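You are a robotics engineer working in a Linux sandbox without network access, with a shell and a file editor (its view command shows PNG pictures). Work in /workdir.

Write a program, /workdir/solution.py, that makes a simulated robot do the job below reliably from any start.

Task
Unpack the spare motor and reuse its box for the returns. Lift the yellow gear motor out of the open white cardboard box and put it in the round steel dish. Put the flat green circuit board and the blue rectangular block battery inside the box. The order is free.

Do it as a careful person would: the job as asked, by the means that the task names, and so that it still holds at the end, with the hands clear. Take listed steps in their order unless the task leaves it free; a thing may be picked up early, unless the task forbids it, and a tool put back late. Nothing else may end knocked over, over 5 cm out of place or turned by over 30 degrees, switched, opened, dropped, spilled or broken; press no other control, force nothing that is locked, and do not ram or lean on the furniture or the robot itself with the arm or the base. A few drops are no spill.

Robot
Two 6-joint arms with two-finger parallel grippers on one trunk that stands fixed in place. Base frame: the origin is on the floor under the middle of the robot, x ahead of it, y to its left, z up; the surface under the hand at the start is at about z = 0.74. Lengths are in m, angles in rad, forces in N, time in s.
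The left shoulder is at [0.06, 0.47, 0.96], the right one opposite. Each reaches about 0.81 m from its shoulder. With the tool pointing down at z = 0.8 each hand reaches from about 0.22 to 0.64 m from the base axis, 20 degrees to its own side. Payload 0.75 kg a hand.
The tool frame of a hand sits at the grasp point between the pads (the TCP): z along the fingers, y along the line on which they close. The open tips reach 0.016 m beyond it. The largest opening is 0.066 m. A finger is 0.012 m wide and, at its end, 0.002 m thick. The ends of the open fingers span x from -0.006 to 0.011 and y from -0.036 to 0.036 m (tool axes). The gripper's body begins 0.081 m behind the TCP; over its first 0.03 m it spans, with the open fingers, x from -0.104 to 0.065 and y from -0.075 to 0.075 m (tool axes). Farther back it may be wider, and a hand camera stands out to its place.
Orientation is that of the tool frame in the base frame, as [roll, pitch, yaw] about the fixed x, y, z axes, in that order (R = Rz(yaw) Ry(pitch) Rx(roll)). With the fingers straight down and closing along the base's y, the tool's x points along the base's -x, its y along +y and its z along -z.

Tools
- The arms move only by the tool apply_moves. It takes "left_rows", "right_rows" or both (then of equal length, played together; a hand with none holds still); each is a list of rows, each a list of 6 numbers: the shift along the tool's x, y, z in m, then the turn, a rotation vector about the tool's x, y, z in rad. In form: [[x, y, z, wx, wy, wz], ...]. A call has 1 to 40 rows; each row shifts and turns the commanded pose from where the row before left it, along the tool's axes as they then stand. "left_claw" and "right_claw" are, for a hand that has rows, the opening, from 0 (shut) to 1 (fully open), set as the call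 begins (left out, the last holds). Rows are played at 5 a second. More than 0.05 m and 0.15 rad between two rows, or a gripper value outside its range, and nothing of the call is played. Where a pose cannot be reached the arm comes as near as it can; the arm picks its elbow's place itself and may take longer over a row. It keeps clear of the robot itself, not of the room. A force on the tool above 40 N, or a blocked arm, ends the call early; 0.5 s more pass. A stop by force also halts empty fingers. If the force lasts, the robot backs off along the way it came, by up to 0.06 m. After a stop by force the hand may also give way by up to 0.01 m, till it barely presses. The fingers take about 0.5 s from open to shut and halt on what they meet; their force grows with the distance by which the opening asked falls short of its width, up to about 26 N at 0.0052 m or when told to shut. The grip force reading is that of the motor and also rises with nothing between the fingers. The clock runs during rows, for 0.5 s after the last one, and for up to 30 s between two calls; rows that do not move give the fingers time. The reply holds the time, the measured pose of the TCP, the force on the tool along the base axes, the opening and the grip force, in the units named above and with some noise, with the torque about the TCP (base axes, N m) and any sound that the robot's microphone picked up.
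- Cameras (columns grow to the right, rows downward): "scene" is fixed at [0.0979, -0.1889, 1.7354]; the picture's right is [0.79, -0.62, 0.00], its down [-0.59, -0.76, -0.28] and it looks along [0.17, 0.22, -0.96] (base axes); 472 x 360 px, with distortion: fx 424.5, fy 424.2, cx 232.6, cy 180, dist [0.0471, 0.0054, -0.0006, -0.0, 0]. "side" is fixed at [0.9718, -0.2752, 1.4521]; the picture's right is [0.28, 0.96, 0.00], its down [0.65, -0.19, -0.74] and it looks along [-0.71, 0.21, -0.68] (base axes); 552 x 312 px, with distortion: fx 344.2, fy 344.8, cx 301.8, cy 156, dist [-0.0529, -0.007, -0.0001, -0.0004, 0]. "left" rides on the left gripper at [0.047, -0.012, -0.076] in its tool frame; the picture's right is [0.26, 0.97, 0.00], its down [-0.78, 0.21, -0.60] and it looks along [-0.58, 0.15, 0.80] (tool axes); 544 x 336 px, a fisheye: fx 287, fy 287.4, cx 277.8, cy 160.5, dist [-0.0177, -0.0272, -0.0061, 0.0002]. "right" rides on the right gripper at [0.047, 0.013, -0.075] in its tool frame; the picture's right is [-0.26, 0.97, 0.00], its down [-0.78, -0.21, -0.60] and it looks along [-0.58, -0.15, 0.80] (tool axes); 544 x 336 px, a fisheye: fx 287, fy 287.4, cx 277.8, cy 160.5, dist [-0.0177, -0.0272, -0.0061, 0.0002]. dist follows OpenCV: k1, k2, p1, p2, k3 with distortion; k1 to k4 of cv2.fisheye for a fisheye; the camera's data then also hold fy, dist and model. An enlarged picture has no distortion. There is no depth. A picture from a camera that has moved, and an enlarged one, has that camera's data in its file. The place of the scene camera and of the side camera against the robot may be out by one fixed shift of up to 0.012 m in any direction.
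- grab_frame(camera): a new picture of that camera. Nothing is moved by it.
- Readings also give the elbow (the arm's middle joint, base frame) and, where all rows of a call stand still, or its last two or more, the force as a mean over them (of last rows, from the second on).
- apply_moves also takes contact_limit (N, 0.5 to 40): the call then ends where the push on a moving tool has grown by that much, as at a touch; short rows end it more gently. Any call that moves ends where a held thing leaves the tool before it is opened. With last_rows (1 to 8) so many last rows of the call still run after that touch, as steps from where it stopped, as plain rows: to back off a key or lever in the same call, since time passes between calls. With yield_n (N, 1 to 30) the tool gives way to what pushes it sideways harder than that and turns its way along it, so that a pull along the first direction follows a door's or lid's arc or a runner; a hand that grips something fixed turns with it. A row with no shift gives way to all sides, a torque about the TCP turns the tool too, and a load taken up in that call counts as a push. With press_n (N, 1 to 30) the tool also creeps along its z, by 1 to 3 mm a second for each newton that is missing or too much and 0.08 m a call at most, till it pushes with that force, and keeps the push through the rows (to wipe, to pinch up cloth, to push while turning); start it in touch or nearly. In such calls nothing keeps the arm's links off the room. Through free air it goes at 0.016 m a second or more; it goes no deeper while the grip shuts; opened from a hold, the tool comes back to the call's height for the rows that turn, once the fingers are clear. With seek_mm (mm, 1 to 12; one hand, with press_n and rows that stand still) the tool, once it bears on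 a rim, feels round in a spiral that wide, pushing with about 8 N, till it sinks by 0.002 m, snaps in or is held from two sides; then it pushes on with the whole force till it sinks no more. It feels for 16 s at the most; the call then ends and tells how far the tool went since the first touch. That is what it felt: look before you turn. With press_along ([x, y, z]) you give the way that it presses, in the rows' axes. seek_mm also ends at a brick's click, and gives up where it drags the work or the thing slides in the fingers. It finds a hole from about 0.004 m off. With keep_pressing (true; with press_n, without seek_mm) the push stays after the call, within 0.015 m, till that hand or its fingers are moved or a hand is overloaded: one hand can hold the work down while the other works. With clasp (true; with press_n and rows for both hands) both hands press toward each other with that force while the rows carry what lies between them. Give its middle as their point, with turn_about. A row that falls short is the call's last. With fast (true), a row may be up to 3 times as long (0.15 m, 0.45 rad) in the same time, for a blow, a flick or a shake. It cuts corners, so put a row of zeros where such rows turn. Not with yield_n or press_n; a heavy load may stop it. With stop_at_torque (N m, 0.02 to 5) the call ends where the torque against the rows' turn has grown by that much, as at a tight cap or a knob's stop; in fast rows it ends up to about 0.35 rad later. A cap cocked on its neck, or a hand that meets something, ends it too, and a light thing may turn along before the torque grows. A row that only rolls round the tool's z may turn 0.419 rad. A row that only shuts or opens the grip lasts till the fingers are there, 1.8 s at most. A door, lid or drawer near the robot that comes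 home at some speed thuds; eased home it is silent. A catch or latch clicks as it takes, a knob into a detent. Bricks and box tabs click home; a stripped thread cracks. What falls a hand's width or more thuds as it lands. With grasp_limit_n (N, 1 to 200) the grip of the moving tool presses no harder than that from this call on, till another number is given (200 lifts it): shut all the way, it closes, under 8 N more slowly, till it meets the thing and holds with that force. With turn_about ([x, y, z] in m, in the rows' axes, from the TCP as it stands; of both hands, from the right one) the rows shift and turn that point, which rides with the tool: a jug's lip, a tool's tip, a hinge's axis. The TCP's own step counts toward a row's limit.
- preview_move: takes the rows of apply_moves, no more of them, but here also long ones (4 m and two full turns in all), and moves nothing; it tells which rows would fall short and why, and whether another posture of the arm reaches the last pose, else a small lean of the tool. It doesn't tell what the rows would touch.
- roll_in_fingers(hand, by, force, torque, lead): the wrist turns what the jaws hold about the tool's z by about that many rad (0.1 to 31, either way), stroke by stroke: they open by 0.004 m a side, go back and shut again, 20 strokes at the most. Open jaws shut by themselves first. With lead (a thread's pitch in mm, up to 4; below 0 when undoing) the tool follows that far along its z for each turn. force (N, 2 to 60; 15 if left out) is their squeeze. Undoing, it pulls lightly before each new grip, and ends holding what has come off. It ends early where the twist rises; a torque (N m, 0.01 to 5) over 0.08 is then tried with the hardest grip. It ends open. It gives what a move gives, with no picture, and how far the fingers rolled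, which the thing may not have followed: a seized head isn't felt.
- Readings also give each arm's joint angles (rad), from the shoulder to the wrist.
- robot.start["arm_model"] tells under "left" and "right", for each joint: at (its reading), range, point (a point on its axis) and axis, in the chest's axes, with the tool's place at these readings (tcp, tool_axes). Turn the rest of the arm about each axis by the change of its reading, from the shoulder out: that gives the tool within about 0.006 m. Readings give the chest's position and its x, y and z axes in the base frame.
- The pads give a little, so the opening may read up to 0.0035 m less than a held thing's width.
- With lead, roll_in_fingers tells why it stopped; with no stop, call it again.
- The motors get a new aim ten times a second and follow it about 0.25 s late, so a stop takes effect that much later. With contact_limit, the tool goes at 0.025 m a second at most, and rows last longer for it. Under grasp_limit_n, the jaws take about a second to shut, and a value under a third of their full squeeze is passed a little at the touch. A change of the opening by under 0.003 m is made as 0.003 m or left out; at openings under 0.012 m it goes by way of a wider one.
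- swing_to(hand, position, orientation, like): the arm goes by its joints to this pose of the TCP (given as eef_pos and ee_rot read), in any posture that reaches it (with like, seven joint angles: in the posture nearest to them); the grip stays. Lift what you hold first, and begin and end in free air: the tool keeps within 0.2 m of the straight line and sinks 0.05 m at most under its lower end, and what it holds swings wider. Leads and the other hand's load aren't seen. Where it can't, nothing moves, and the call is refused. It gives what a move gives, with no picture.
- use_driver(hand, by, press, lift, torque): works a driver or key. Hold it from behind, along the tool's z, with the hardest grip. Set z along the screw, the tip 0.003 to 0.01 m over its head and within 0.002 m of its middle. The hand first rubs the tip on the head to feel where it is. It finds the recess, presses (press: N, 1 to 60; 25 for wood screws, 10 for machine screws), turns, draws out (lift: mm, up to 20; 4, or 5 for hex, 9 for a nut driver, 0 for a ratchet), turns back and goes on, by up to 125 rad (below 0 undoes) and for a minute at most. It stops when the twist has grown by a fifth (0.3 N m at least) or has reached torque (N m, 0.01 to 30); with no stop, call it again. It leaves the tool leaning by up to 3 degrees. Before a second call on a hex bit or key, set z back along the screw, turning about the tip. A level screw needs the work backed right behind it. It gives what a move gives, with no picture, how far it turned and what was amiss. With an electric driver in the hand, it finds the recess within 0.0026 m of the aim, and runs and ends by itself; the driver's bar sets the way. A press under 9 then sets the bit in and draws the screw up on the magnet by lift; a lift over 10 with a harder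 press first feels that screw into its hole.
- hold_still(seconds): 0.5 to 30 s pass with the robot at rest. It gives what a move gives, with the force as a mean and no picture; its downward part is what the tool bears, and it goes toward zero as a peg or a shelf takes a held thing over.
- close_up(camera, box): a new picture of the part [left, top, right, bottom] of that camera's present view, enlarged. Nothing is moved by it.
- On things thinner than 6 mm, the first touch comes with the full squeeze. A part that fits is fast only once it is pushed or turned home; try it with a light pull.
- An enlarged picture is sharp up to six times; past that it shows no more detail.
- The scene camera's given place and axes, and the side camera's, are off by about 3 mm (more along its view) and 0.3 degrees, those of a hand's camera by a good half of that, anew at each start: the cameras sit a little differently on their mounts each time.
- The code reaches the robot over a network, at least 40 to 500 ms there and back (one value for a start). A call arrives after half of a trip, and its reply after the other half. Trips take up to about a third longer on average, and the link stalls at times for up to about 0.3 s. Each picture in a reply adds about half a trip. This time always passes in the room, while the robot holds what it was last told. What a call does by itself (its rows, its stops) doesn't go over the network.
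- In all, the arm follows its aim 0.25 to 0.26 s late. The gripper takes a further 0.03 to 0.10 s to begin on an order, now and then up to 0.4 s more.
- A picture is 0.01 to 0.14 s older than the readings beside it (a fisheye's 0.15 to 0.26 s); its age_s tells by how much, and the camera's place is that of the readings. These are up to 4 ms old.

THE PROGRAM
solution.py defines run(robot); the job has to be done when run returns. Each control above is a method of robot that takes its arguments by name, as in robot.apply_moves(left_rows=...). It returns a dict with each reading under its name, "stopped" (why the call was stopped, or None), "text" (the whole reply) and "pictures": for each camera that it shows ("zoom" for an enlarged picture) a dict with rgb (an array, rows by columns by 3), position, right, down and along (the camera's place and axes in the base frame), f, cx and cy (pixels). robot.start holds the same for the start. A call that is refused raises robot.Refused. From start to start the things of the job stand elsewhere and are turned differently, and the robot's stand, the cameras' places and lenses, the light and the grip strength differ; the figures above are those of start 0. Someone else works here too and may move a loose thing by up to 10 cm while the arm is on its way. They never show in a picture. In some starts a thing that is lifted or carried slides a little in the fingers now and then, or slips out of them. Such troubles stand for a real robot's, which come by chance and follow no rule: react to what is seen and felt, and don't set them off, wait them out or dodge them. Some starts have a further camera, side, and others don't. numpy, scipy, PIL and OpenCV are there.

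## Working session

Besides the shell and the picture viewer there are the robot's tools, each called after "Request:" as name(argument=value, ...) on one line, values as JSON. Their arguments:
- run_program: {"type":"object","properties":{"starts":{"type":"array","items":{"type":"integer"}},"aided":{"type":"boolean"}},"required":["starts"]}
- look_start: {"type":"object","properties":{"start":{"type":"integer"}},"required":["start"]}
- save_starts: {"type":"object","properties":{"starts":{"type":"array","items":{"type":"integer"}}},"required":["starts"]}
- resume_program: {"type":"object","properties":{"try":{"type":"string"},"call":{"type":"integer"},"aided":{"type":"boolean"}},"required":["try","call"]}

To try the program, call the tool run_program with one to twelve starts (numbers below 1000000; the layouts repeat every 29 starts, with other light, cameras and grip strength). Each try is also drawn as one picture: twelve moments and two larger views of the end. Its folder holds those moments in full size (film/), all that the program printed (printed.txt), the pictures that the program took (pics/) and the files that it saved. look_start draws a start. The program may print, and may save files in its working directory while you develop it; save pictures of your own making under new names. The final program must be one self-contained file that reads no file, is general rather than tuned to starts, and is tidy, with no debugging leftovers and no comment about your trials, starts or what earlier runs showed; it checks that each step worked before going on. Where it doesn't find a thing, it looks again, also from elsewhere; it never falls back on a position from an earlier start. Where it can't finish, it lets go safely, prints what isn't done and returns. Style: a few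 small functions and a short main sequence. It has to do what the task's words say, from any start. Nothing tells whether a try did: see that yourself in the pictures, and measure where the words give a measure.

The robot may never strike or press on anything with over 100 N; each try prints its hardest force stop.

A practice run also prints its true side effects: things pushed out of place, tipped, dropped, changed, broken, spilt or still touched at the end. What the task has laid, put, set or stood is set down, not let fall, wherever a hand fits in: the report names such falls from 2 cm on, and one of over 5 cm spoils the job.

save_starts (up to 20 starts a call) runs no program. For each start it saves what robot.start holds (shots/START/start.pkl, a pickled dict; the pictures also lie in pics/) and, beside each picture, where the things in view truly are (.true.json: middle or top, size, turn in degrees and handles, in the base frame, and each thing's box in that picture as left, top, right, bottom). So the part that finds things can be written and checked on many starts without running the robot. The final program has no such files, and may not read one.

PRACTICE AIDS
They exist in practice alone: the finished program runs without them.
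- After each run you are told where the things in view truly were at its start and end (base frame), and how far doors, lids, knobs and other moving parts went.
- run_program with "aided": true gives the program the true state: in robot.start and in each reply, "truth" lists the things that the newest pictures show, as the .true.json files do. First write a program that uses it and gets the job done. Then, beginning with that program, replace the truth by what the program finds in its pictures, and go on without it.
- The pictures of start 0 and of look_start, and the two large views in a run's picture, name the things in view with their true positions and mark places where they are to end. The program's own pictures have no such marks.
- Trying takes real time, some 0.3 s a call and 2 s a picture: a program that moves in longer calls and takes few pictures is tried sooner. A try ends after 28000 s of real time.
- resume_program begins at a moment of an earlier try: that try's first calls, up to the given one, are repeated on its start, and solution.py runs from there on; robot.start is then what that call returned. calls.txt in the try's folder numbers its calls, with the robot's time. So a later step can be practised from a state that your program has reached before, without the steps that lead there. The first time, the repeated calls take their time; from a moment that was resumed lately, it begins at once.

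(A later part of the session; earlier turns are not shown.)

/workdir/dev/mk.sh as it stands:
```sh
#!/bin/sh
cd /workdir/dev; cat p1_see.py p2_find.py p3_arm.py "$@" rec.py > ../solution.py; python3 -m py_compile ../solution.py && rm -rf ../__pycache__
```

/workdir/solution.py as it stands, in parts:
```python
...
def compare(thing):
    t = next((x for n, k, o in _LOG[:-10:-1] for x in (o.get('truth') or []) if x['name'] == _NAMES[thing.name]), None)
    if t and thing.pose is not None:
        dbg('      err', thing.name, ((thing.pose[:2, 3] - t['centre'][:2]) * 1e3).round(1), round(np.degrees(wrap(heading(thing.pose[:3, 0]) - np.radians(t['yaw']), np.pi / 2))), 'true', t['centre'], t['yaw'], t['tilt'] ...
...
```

```bash
cd /workdir/dev; cat p5_act.py rec.py; cat ev.py
```

```text
# ---------------------------------------------------------------- moving near things

CARRY = TABLE + BOX.size[2] + 0.025  # the level that fingers and loads stay above between places
DANGLE = 0.052                       # how far below the TCP a load may come to hang if it slides or pivots


def backed(arm, hand, height):
    """The hand drawn back along its fingers till the TCP is at this height."""
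    return arm.leaning(hand @ frame((0, 0, (height - hand[2, 3]) / hand[2, 2])))


def above(arm, hand, level, aside=(0, 0)):
    """The hand shifted aside, and drawn back till its fingers and their load clear the level."""
    hand = hand @ frame((*aside, 0))
    hanging = hand[2, 3] - apply(hand, np.concatenate(arm.solids()))[:, 2].min()
    return backed(arm, hand, level + max(hanging, DANGLE if arm.load else 0))


def heights(start, end, stride):
    return np.linspace(start, end, int(abs(end - start) / stride) + 2)[1:]


def lift(arm, height):
    goal = arm.leaning(nudged(arm.pose, np.r_[UP * height, 0, 0, 0]))
    arm.take_up_slack()
    arm.move(goal, 0.4 * height, still=0)
    return goal


def rise(arm):
    """Straight up off whatever the hand touches, then back along the fingers."""
    if arm.width < arm.asked - 0.0009:  # wedged between the box's walls, the fingers would lift it
        arm.grip(arm.width - 0.004)
    top = above(arm, arm.pose, CARRY)[2, 3]
    if arm.pose[2, 3] < top - 0.012:
        clear = lift(arm, 0.025)
        for height in heights(clear[2, 3], max(top, clear[2, 3]), 0.04):
            arm.step(backed(arm, clear, height), still=0)


def lower(arm, hand):
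    """Along the fingers to the pose, in short steps; a touch may end the way a little earlier."""
    arm.move(backed(arm, hand, arm.pose[2, 3] - 0.005), 0.004)
    way = heights(arm.pose[2, 3], hand[2, 3] + 0.004, 0.014)
    with suppress(Blocked):
        if all(arm.move(backed(arm, hand, height), 0.008, still=1) for height in way):
            arm.step(hand, contact_limit=8)
    if arm.pose[2, 3] - hand[2, 3] > (0.025 if arm.load else 0.012):
        raise Blocked("something is in the hand's way")


def alike(a, b):
    return np.linalg.norm(twist_between(a, b) / ([0.025] * 3 + [0.4] * 3)) < 1


def check(view, *things):
    for thing in filter(None, things):
        if not follow(view, thing):
            thing.missed_at.append(thing.pose[:3, 3])
            raise Trouble(f"the {thing.name} doesn't show where it was")


def close_in(bench, arm, thing, hand, plan):
    """Brings the empty hand just over the thing. After each look at it, plan gives the pose to go to."""
    bench.make_way(arm)
    rise(arm)
    for level in (CARRY + 0.025, TABLE + (thing.holder or thing).bulk()[:, 2].max() + 0.028):
        if not arm.move(above(arm, hand, level, (0.015, 0)), width=0.066):
            raise Blocked("something is in the hand's way")
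        check(arm.look(bench.table), thing.holder, thing)
        before, hand = hand, plan(hand)
        if not alike(before, hand):
            raise Moved(f"the {thing.name} lies otherwise than it did")
    return hand


# ---------------------------------------------------------------- the steps of the job

HOPELESS = 40  # the cost of a pose that isn't worth trying
DETOUR = 6     # the cost of handling a thing once more


def pick(bench, arm, thing, grasp):
    def plan(hand):
        yaw = heading(hand[:3, 1]) - heading(thing.pose[:3, 1])
        cost, grasp = best_grasp(bench, arm, thing, min(grasp_yaws(thing), key=lambda other: abs(wrap(other - yaw))))
        dbg('  grasp', round(cost, 1), grasp[:3, 3])  #D
        if cost > HOPELESS:
            raise Moved(f"the {thing.name} can't be grasped from here")
        return thing.pose @ grasp
    hand = close_in(bench, arm, thing, thing.pose @ grasp, plan)
    width = opening(thing, thing.holder, hand)
    arm.grip(width)
    lower(arm, hand)
    hand = hand @ frame((np.linalg.inv(hand) @ arm.pose)[:3, 3] * (1, 0, 1))
    thing.handled = True
    arm.grip(0)
    dbg('  gripped', thing.name, arm.width)  #D
    if not -0.006 < arm.width - thing.size[1] < 0.008:
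        arm.grip(width)
        raise Trouble(f"the fingers missed the {thing.name}")
    arm.load, arm.hold = thing, np.linalg.inv(hand) @ thing.pose
    thing.pose = thing.holder = None
    rise(arm)


def leave_board(arm):
    """Opened around the board, the fingers would wedge in the box and lift it. So they first slide off it."""
    for _ in range(3):
        arm.grip(BOARD.size[1] + 0.0004)
        dbg('  slack', arm.width, arm.squeeze)  #D
        lift(arm, 0.015)
        arm.grip(opening(BOARD, BOX, arm.pose) + 0.001)
        arm.grip(BOARD.size[1] - 0.004)
        dbg('  narrowed', arm.width, arm.squeeze)  #D
        if arm.squeeze < 1:
            break


def set_down(arm, hand, holder):
    lower(arm, hand)
    thing, arm.load = arm.load, None
    if thing is BOARD and holder is BOX:
        leave_board(arm)
    else:
        arm.grip(arm.width + (0.01 if holder is BOX else 0.02))
    rise(arm)


def set_aside(bench, arm, taker):
    thing, hand = arm.load, best_relay(bench, arm, taker, arm.load)
    arm.move(above(arm, hand, CARRY))
    arm.move(above(arm, hand, TABLE + 0.04))
    arm.look(bench.table)
    set_down(arm, hand, None)
    thing.pose = hand @ arm.hold


def best_taker(bench, thing):
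    """The arm that could best deliver the thing if it held it from straight above, after the cost of that."""
    hold = np.linalg.inv(grasps(thing, np.zeros(5)))
    return min(((best_delivery(bench, arm, thing, hold, JOBS[thing])[0], arm) for arm in bench.arms), key=lambda way: way[0])


def deliver(bench, arm):
    """Sets the arm's load down in its holder, or on the way where it can be taken better."""
    thing, holder = arm.load, JOBS[arm.load]
    least, taker = best_taker(bench, thing)
    cost, hand = best_delivery(bench, arm, thing, arm.hold, holder)
    dbg('  deliver', thing.name, round(cost, 1), 'ideal', round(least, 1), taker.side, 'lean', round(np.degrees(np.arccos(-hand[2, 2]))), hand[:3, 3])  #D
    if cost > least + DETOUR:
        return set_aside(bench, arm, taker)
    past_fingers = np.array([[0, -0.1], [0.04, 0.1]]) * (1, np.sign(arm.shoulder[1]))
    lookouts = [above(arm, holder.pose @ hand, CARRY, aside) for aside in past_fingers]
    arm.move(min(lookouts, key=lambda pose: max(arm.stretch(pose), 0.565)))
    check(arm.look(bench.table), holder)
    hand = holder.pose @ hand
    arm.step(above(arm, hand, CARRY))
    set_down(arm, hand, holder)
    arm.move(above(arm, hand, CARRY + 0.025, (0.025, 0)), width=0.066)
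    if not shows_inside(arm.look(bench.table), thing, holder):
        raise Trouble(f"the {thing.name} doesn't show in the {holder.name}")
    thing.holder = holder


def slide_board(bench, arm, angle):
    """With the fingertips pressed on the board, draws it into the open and turns it toward the angle."""
    radius, outward = arm.radius(BOARD.pose[:3, 3]), unit((BOARD.pose[:3, 3] - arm.shoulder) * (1, 1, 0))
    sweep = np.clip(1.2 * angle, -0.7, 0.7) if radius < PRESS_RADIUS - 0.011 else 0
    width = 0.044 if radius < PRESS_RADIUS + 0.005 else 0.004

    def plan(_):
        return best_press(bench, arm, width, heading(outward) - sweep / 2)
    hand = close_in(bench, arm, BOARD, plan(None), plan)
    pull = best_pull(bench, arm)
    dbg('  pull', pull, round(sweep, 2), round(radius, 3))  #D
    arm.grip(width)
    lower(arm, hand)
    push = dict(press_n=8, press_along=(-arm.pose[2, :3]).tolist())
    arm.play([], 6, **push)
    pivot, way = arm.read_pose @ frame(PAD), pull - 0.008 * outward
    twists = [np.r_[way * min(part, 1), UP * sweep * max(part - 1, 0) / 1.5] for part in np.linspace(0.17, 2.5, 15)]
    arm.play([nudged(pivot, twist) @ frame(-PAD) for twist in twists], **push)
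    rise(arm)
    BOARD.pose = frame(pull) @ BOARD.pose
    arm.move(above(arm, frame(pull) @ hand, CARRY, (0.015, 0)), width=0.066)
    check(arm.look(bench.table), BOARD)


def ways_to_fetch(bench, thing):
    """Cost, arm and grasp of each way; and by what angle the thing is to be slid round first, or None."""
    least = best_taker(bench, thing)[0]
    for arm in bench.arms:
        outward = heading(thing.pose[:3, 3] - arm.shoulder) - heading(thing.pose[:3, 0])
        for yaw, slide in [(yaw, False) for yaw in grasp_yaws(thing)] + [(outward, True)] * (thing is BOARD and not thing.holder):
            cost, grasp = best_grasp(bench, arm, thing, yaw, *[1.5] * slide)
            angle = wrap(heading(grasp[:3, 1]) - np.pi / 2, np.pi)
            if cost < HOPELESS:
                hold = np.linalg.inv(frame(turn=-UP * angle * slide) @ grasp)
                cost = 4 + cost / 2 if slide else cost + 4 * angle ** 2
                cost += min(best_delivery(bench, arm, thing, hold, JOBS[thing])[0], least + DETOUR)
                cost += 3 * sum(way == (arm, slide) and alike(hand, thing.pose @ grasp) for way, hand in bench.tried)
                yield cost, arm, grasp, angle if slide else None


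def advance(bench, thing):
    """Takes the thing one step on its way to its holder."""
    arm = next((arm for arm in bench.arms if arm.load is thing), None)
    for needed in [BOX, DISH] + [thing] * (arm is None):
        if needed.pose is None:
            raise Lost(f"the {needed.name} can't be found")
    if arm is None:
        ways = sorted(ways_to_fetch(bench, thing), key=lambda way: way[0])
        dbg('ways', thing.name, [(round(w[0], 1), w[1].side, w[3] and round(np.degrees(w[3]))) for w in ways])  #D
        if not ways:
            raise Lost(f"the {thing.name} can't be reached")
        _, arm, grasp, angle = ways[0]
        bench.tried.append(((arm, angle is not None), thing.pose @ grasp))
        if angle is not None:
            return slide_board(bench, arm, angle)
        pick(bench, arm, thing, grasp)
    deliver(bench, arm)


# ---------------------------------------------------------------- the whole job

TOUR = ((0.30, 0.30, 0.95, 0.7), (0.33, 0.14, 0.93, -2.0), (0.40, 0.17, 0.93, -0.6))  # x, y, z, yaw of the left hand


def undone():
    return [thing for thing, holder in JOBS.items() if thing.holder is not holder]


class Bench:
    """The arms, and maps of the wood's grain and of the clutter."""

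    def __init__(self, robot):
        self.robot, self.arms = robot, [Arm(robot, side) for side in ("left", "right")]
        self.table, self.clutter, self.surveyed = None, None, False
        self.tried = []  # each way tried so far: its arm and whether it was a slide, then the hand's pose

    def make_way(self, worker=None):
        """Takes the other arms off to their sides."""
        for arm in self.arms:
            x, y, z = (0.24, 0.65, 0.905) if arm.load else (0.25, 1.0, 1.08)
            place = hand_pose((x, y * arm.shoulder[1], z), 0)
            if arm is not worker and arm.miss(place) > 0.05:
                if not arm.load and arm.asked == 0:
                    arm.grip(max(arm.width + 0.005, 0.03))
                rise(arm)
                arm.step(place, width=None if arm.load else 0.066)

    def lookouts(self, arm):
        """Poses from which the hand camera sees over the bench and into the holders."""
        side = np.sign(arm.shoulder[1])
        for x, y, z, yaw in TOUR:
            yield hand_pose((x, y * side, z), yaw * side)
        for holder in (BOX, DISH):
            if holder.pose is not None:
                middle = holder.pose[:3, 3]
                if arm.radius(middle) < 0.65:
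                    yield above(arm, hand_pose(middle, heading(middle - arm.shoulder)), CARRY + 0.04, (0.035, 0))

    def survey(self, thing):
        """Finds the things with the scene camera, and with the hand cameras where that isn't enough."""
        self.make_way()
        scene = scene_view(self.robot)
        wanted = THINGS if self.table is None else [BOX, DISH] + [thing] * all(arm.load is not thing for arm in self.arms)
        self.table = grain(scene)[0]
        missing = [other for other in wanted if not search(scene, other)]
        for arm in self.arms:
            for pose in self.lookouts(arm):
                if not arm.load and (missing or arm.looks < 3):
                    self.make_way(arm)
                    arm.step(pose)
                    view = arm.look(self.table)
                    missing = [other for other in missing if not search(view, other)]
        self.clutter, self.surveyed = clutter_map(scene), True


def search(view, thing):
    """Looks for the thing anywhere in the view, and returns whether it shows."""
    thing.pose, thing.holder, holder = None, None, JOBS.get(thing)
    if not locate(view, thing) and holder and holder.pose is not None and shows_inside(view, thing, holder):
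        thing.holder = holder
    return thing.pose is not None or thing.holder is not None


def attempt(bench, step, *arguments):
    """Carries out a step, and returns the trouble that it met, if any."""
    try:
        step(bench, *arguments)
    except (Trouble, bench.robot.Refused) as trouble:
        print(f"Trouble: {trouble}.")
        dbg("TROUBLE", len(_LOG) - 1, trouble)  #D
        return trouble


def work_on(bench, thing, patience=14):
    """Advances the thing till it is in its holder; after trouble, the bench is surveyed anew."""
    while thing in undone() and patience > 0:
        if bench.surveyed:
            trouble = attempt(bench, advance, thing)
            patience -= 4 if isinstance(trouble, Lost) else 1
        else:
            trouble = attempt(bench, Bench.survey, thing)
            patience -= bool(trouble)
        if trouble and (not isinstance(trouble, Moved) or patience % 3 == 2):
            bench.surveyed = False
    for arm in bench.arms * 3:
        if arm.load:
            attempt(bench, set_aside, arm, arm)


def run(robot):
    bench = Bench(robot)
    for thing in JOBS:
        if thing is MOTOR or MOTOR.holder is not BOX:
            work_on(bench, thing)
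    for _ in range(3):
        attempt(bench, Bench.make_way)
    for thing in undone():
        print(f"Not done: the {thing.name} isn't in the {JOBS[thing].name}.")


# ---- development recorder
import pickle as _pk, time as _tm
np.set_printoptions(precision=4, suppress=True, linewidth=170)
_LOG = []; _F = None
def dbg(*a):
    a = [str(x).replace('np.float64', '').replace('np.', '') for x in a]
    global _F
    _F = _F or open('dbg.txt', 'w'); print(*a, file=_F); _F.flush()
class _Rec:
    def __init__(s, r): s.r = r; s.start = r.start if 'scene' in r.start['pictures'] else dict(r.start, pictures=r.grab_frame(camera='scene')['pictures']); s.Refused = r.Refused; _LOG.append(('start', {}, s.start))
    def __getattr__(s, n):
        def f(**k):
            out = getattr(s.r, n)(**k); _LOG.append((n, k, out))
            odd = [l for l in out['text'].split('\n') if n == 'apply_moves' and not l.startswith(('left_', 'right_', 't:', 'chest', 'left joints', 'right joints'))]
            if odd or out['stopped']: dbg('  call', len(_LOG) - 1, out['stopped'], odd)
            return out
        return f
_NAMES = {'box': 'spares box', 'dish': 'steel parts dish', 'circuit board': 'blinker kit board', 'motor': 'gear motor', 'battery': 'block battery'}
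def _truth(name):
    tr = _LOG[-1][2].get('truth') or []
    if isinstance(tr, dict): tr = tr.get('things', [])
    return next((t for t in tr if t['name'] == _NAMES[name]), None)
def compare(thing):
    t = next((x for n, k, o in _LOG[:-10:-1] for x in (o.get('truth') or []) if x['name'] == _NAMES[thing.name]), None)
    if t and thing.pose is not None:
        dbg('      err', thing.name, ((thing.pose[:2, 3] - t['centre'][:2]) * 1e3).round(1), round(np.degrees(wrap(heading(thing.pose[:3, 0]) - np.radians(t['yaw']), np.pi / 2))), 'true', t['centre'], t['yaw'], t['tilt'])
_run = run
def run(robot):
    t = _tm.time()
    try: _run(_Rec(robot))
    finally:
        dbg('real time', round(_tm.time() - t), 'calls', len(_LOG)); _pk.dump(_LOG, open('log.pkl', 'wb'))
"""events of aided runs: slides in the fingers, things moved by others"""
import sys,pickle,glob,numpy as np
from scipy.spatial.transform import Rotation as R
N={'gear motor':'motor','blinker kit board':'board','block battery':'batt','spares box':'box','steel parts dish':'dish'}
import builtins
def print(*a):
    global NL; NL+=1
    if NL<16 or "END" in a[0]: builtins.print(*a)
for d in sorted(glob.glob('../runs/'+sys.argv[1]+'*')):
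    NL=0; L=pickle.load(open(d+'/log.pkl','rb')); print(d.split('/')[-1],len(L)); last={}; held=None; line=''
    for i,(n,k,o) in enumerate(L):
        tr={N[t['name']]:t for t in o.get('truth',[]) if t['name'] in N}
        if 't' not in o: continue
        side='left' if 'left_rows' in k else 'right'
        p=np.array(o[side+'_eef_pos']); Rm=R.from_euler('xyz',o[side+'_ee_rot']).as_matrix(); w=o[side+'_grip_width']; f=o[side+'_finger_force']
        now=min((m for m in('motor','board','batt') if m in tr and (f>8 or m==held and k.get(side+'_claw') is None) and w>.008 and np.linalg.norm(tr[m]['centre']-p)<.05),key=lambda m:np.linalg.norm(tr[m]['centre']-p),default=None)
        if now:
            rel=Rm.T@(np.array(tr[now]['centre'])-p)*1e3
            if now!=held: line='  hold %s@%d w%.1f f%.0f rel%s:'%(now,i,w*1e3,f,rel.round(0)); r0=rel; t0=o['t']
            elif np.linalg.norm((rel-r0)*(.5,.5,1))>1.8: line+=' %d:%s t%s'%(i,rel.round(0),tr[now].get('tilt')); r0=rel
        elif held: print(line,'end %d %.0fs'%(i,o['t']-t0),'SLIP' if w<.008 or o['stopped'] else '')
        for m,t in tr.items():
            if m in last and m not in(now,held):
                dd=np.linalg.norm(np.array(t['centre'])-last[m][0]['centre']); dy=(t.get('yaw',0)-last[m][0].get('yaw',0)+180)%360-180
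                if dd>.004 or abs(dy)>6: print('  moved',m,'calls',last[m][1],i,'by %.0fmm %.0fdeg'%(dd*1e3,dy),'to',t['centre'],t.get('tilt'),'hand %.0f>%.0fmm'%(last[m][2]*1e3,np.linalg.norm(p-last[m][0]['centre'])*1e3))
            last[m]=(t,i,np.linalg.norm(p-t['centre']))
        held=now
    print('  END',{m:(t[0]['centre'],t[0].get('tilt')) for m,t in last.items()})
```

```bash
cd /workdir/dev; cat > mkfinal.sh <<'EOF'
#!/bin/sh
cd /workdir/dev; cat p0_head.py p1_see.py p2_find.py p3_arm.py p4_plan.py p5_act.py | grep -v '#D$' > ../solution.py; python3 -m py_compile ../solution.py && rm -rf ../__pycache__
grep -n 'dbg\|_LOG\|compare(' ../solution.py; wc -l ../solution.py
EOF
chmod +x mkfinal.sh
cat > p0_head.py <<'EOF'
"""Moves the motor from its box into the dish, and puts the circuit board and the battery into the box.

The scene camera maps the bench. The hand cameras find their true place on that map by the wood's grain,
which corrects the arms' readings. Each step is checked, and after any trouble the bench is surveyed anew.
"""
EOF
./mkfinal.sh; python3 -m pyflakes ../solution.py 2>&1 | head; awk 'length>120' ../solution.py | wc -l; awk '{ if (length>m) m=length } END {print m}' ../solution.py; head -20 ../solution.py
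```

```text
1178 ../solution.py
python3.13: No module named pyflakes
14
134
"""Moves the motor from its box into the dish, and puts the circuit board and the battery into the box.

The scene camera maps the bench. The hand cameras find their true place on that map by the wood's grain,
which corrects the arms' readings. Each step is checked, and after any trouble the bench is surveyed anew.
"""
import copy
from contextlib import suppress

import cv2
import numpy as np
from scipy.ndimage import map_coordinates
from scipy.spatial.transform import Rotation

TABLE = 0.74
AREA = np.array([[0.10, -0.62], [0.80, 0.62]])  # the part of the bench that is mapped
CELL = 0.001                                    # side of a map cell
UP = np.array([0.0, 0.0, 1.0])
RANDOM = np.random.default_rng(0)
```

Request:
run_program(starts=[145])

```text
start 145: the program ran to its end; ended at 318 s after 207 calls; force stops 0; side effects: none; picture: runs/038_start145/film.png
truly, at the start (base frame, m): gear motor middle [0.383, -0.118, 0.766], turned 173.0 degrees; parts dish top [0.278, 0.113, 0.754], turned -13.0 degrees; blinker kit board middle [0.621, -0.073, 0.746], turned -120.0 degrees; spares box middle [0.385, -0.12, 0.788], turned 173.0 degrees; block battery middle [0.303, -0.242, 0.764], turned 82.0 degrees; steel parts dish middle [0.278, 0.113, 0.761], turned -13.0 degrees; black test lead plug middle [0.56, -0.38, 0.779], turned -90.0 degrees; red test lead plug middle [0.56, -0.41, 0.779], turned -90.0 degrees; red test lead middle [0.49, -0.394, 0.746]; motor axle middle [0.373, -0.096, 0.763], turned to -0.0 degrees (shut 0.0, open 360.0); soldering iron middle [0.506, 0.136, 0.78], turned -90.0 degrees; meter dial middle [0.61, -0.395, 0.778], turned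 to 0.0 degrees (shut 0.0, open 270.0); black test lead middle [0.552, -0.328, 0.746]; iron stand middle [0.505, 0.122, 0.763], turned -90.0 degrees; foam pad middle [0.385, -0.12, 0.748], turned 173.0 degrees; multimeter middle [0.62, -0.395, 0.758], turned -90.0 degrees
truly, at the end (base frame, m): gear motor middle [0.273, 0.116, 0.766], turned -121.0 degrees; parts dish top [0.278, 0.113, 0.754], turned -13.0 degrees; blinker kit board middle [0.387, -0.122, 0.756], turned -99.0 degrees; spares box middle [0.387, -0.121, 0.788], turned 172.0 degrees; block battery middle [0.417, -0.124, 0.759], turned 86.0 degrees; spares box lid middle [0.33, -0.5, 0.744], turned -90.0 degrees; microfibre cloth middle [0.339, 0.658, 0.761], its own corners [[0.384, 0.761, 0.743], [0.42, 0.645, 0.743], [0.289, 0.528, 0.743], [0.339, 0.717, 0.804]], 28% lying open; nail brush middle [0.5, 0.52, 0.757], turned -80.0 degrees; red test lead middle [0.49, -0.394, 0.746]; supply lead plug middle [0.513, 0.369, 0.768], turned -90.0 degrees; LED lamp board middle [0.505, 0.35, 0.749], turned -90.0 degrees; red test lead plug middle [0.56, -0.41, 0.779], turned -90.0 degrees; black test lead plug middle [0.56, -0.38, 0.779], turned -90.0 degrees
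truly, parts that move: motor axle turns from 0 (shut) to 360 (open) degrees: -0 at the start, -0 to -0 on the way, -0 at the end; meter dial turns from 0 (shut) to 270 (open) degrees: 0 at the start, 0 to 0 on the way, 0 at the end; voltage dial turns from 0 (shut) to 270 (open) degrees: 0 at the start, 0 to 0 on the way, 0 at the end; fan power key slides from 0 (shut) to 2 (open) mm: -0 at the start, -0 to -0 on the way, -0 at the end
Trouble: the circuit board lies otherwise than it did.
```

View /workdir/runs/038_start145/film.png

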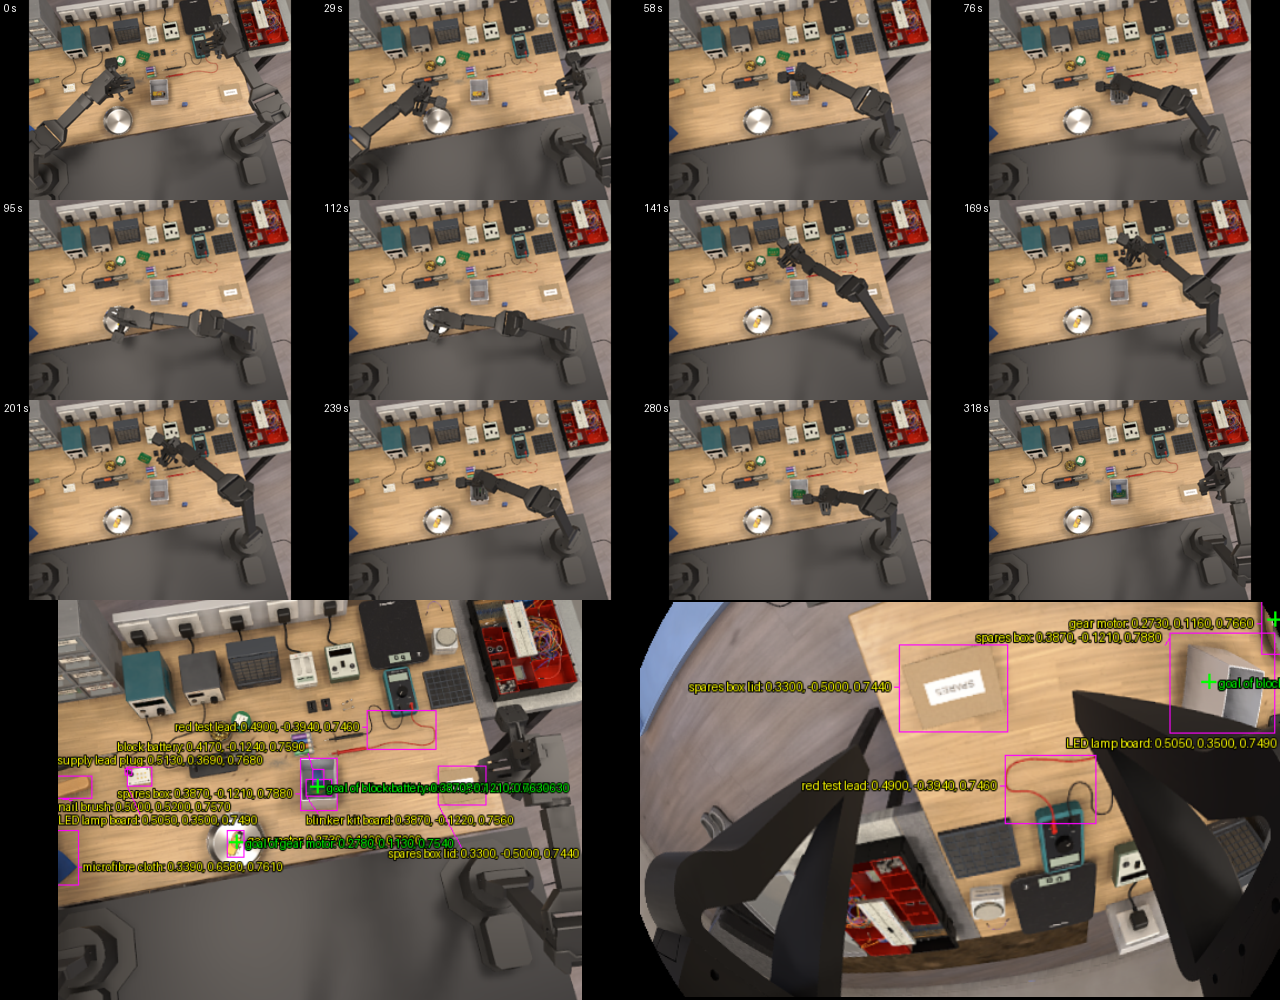

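```bash
cd /workdir/dev; cp ../solution.py final_038.py; ./mk.sh p4_plan.py p5_act.py
```

```text
(no output)
```

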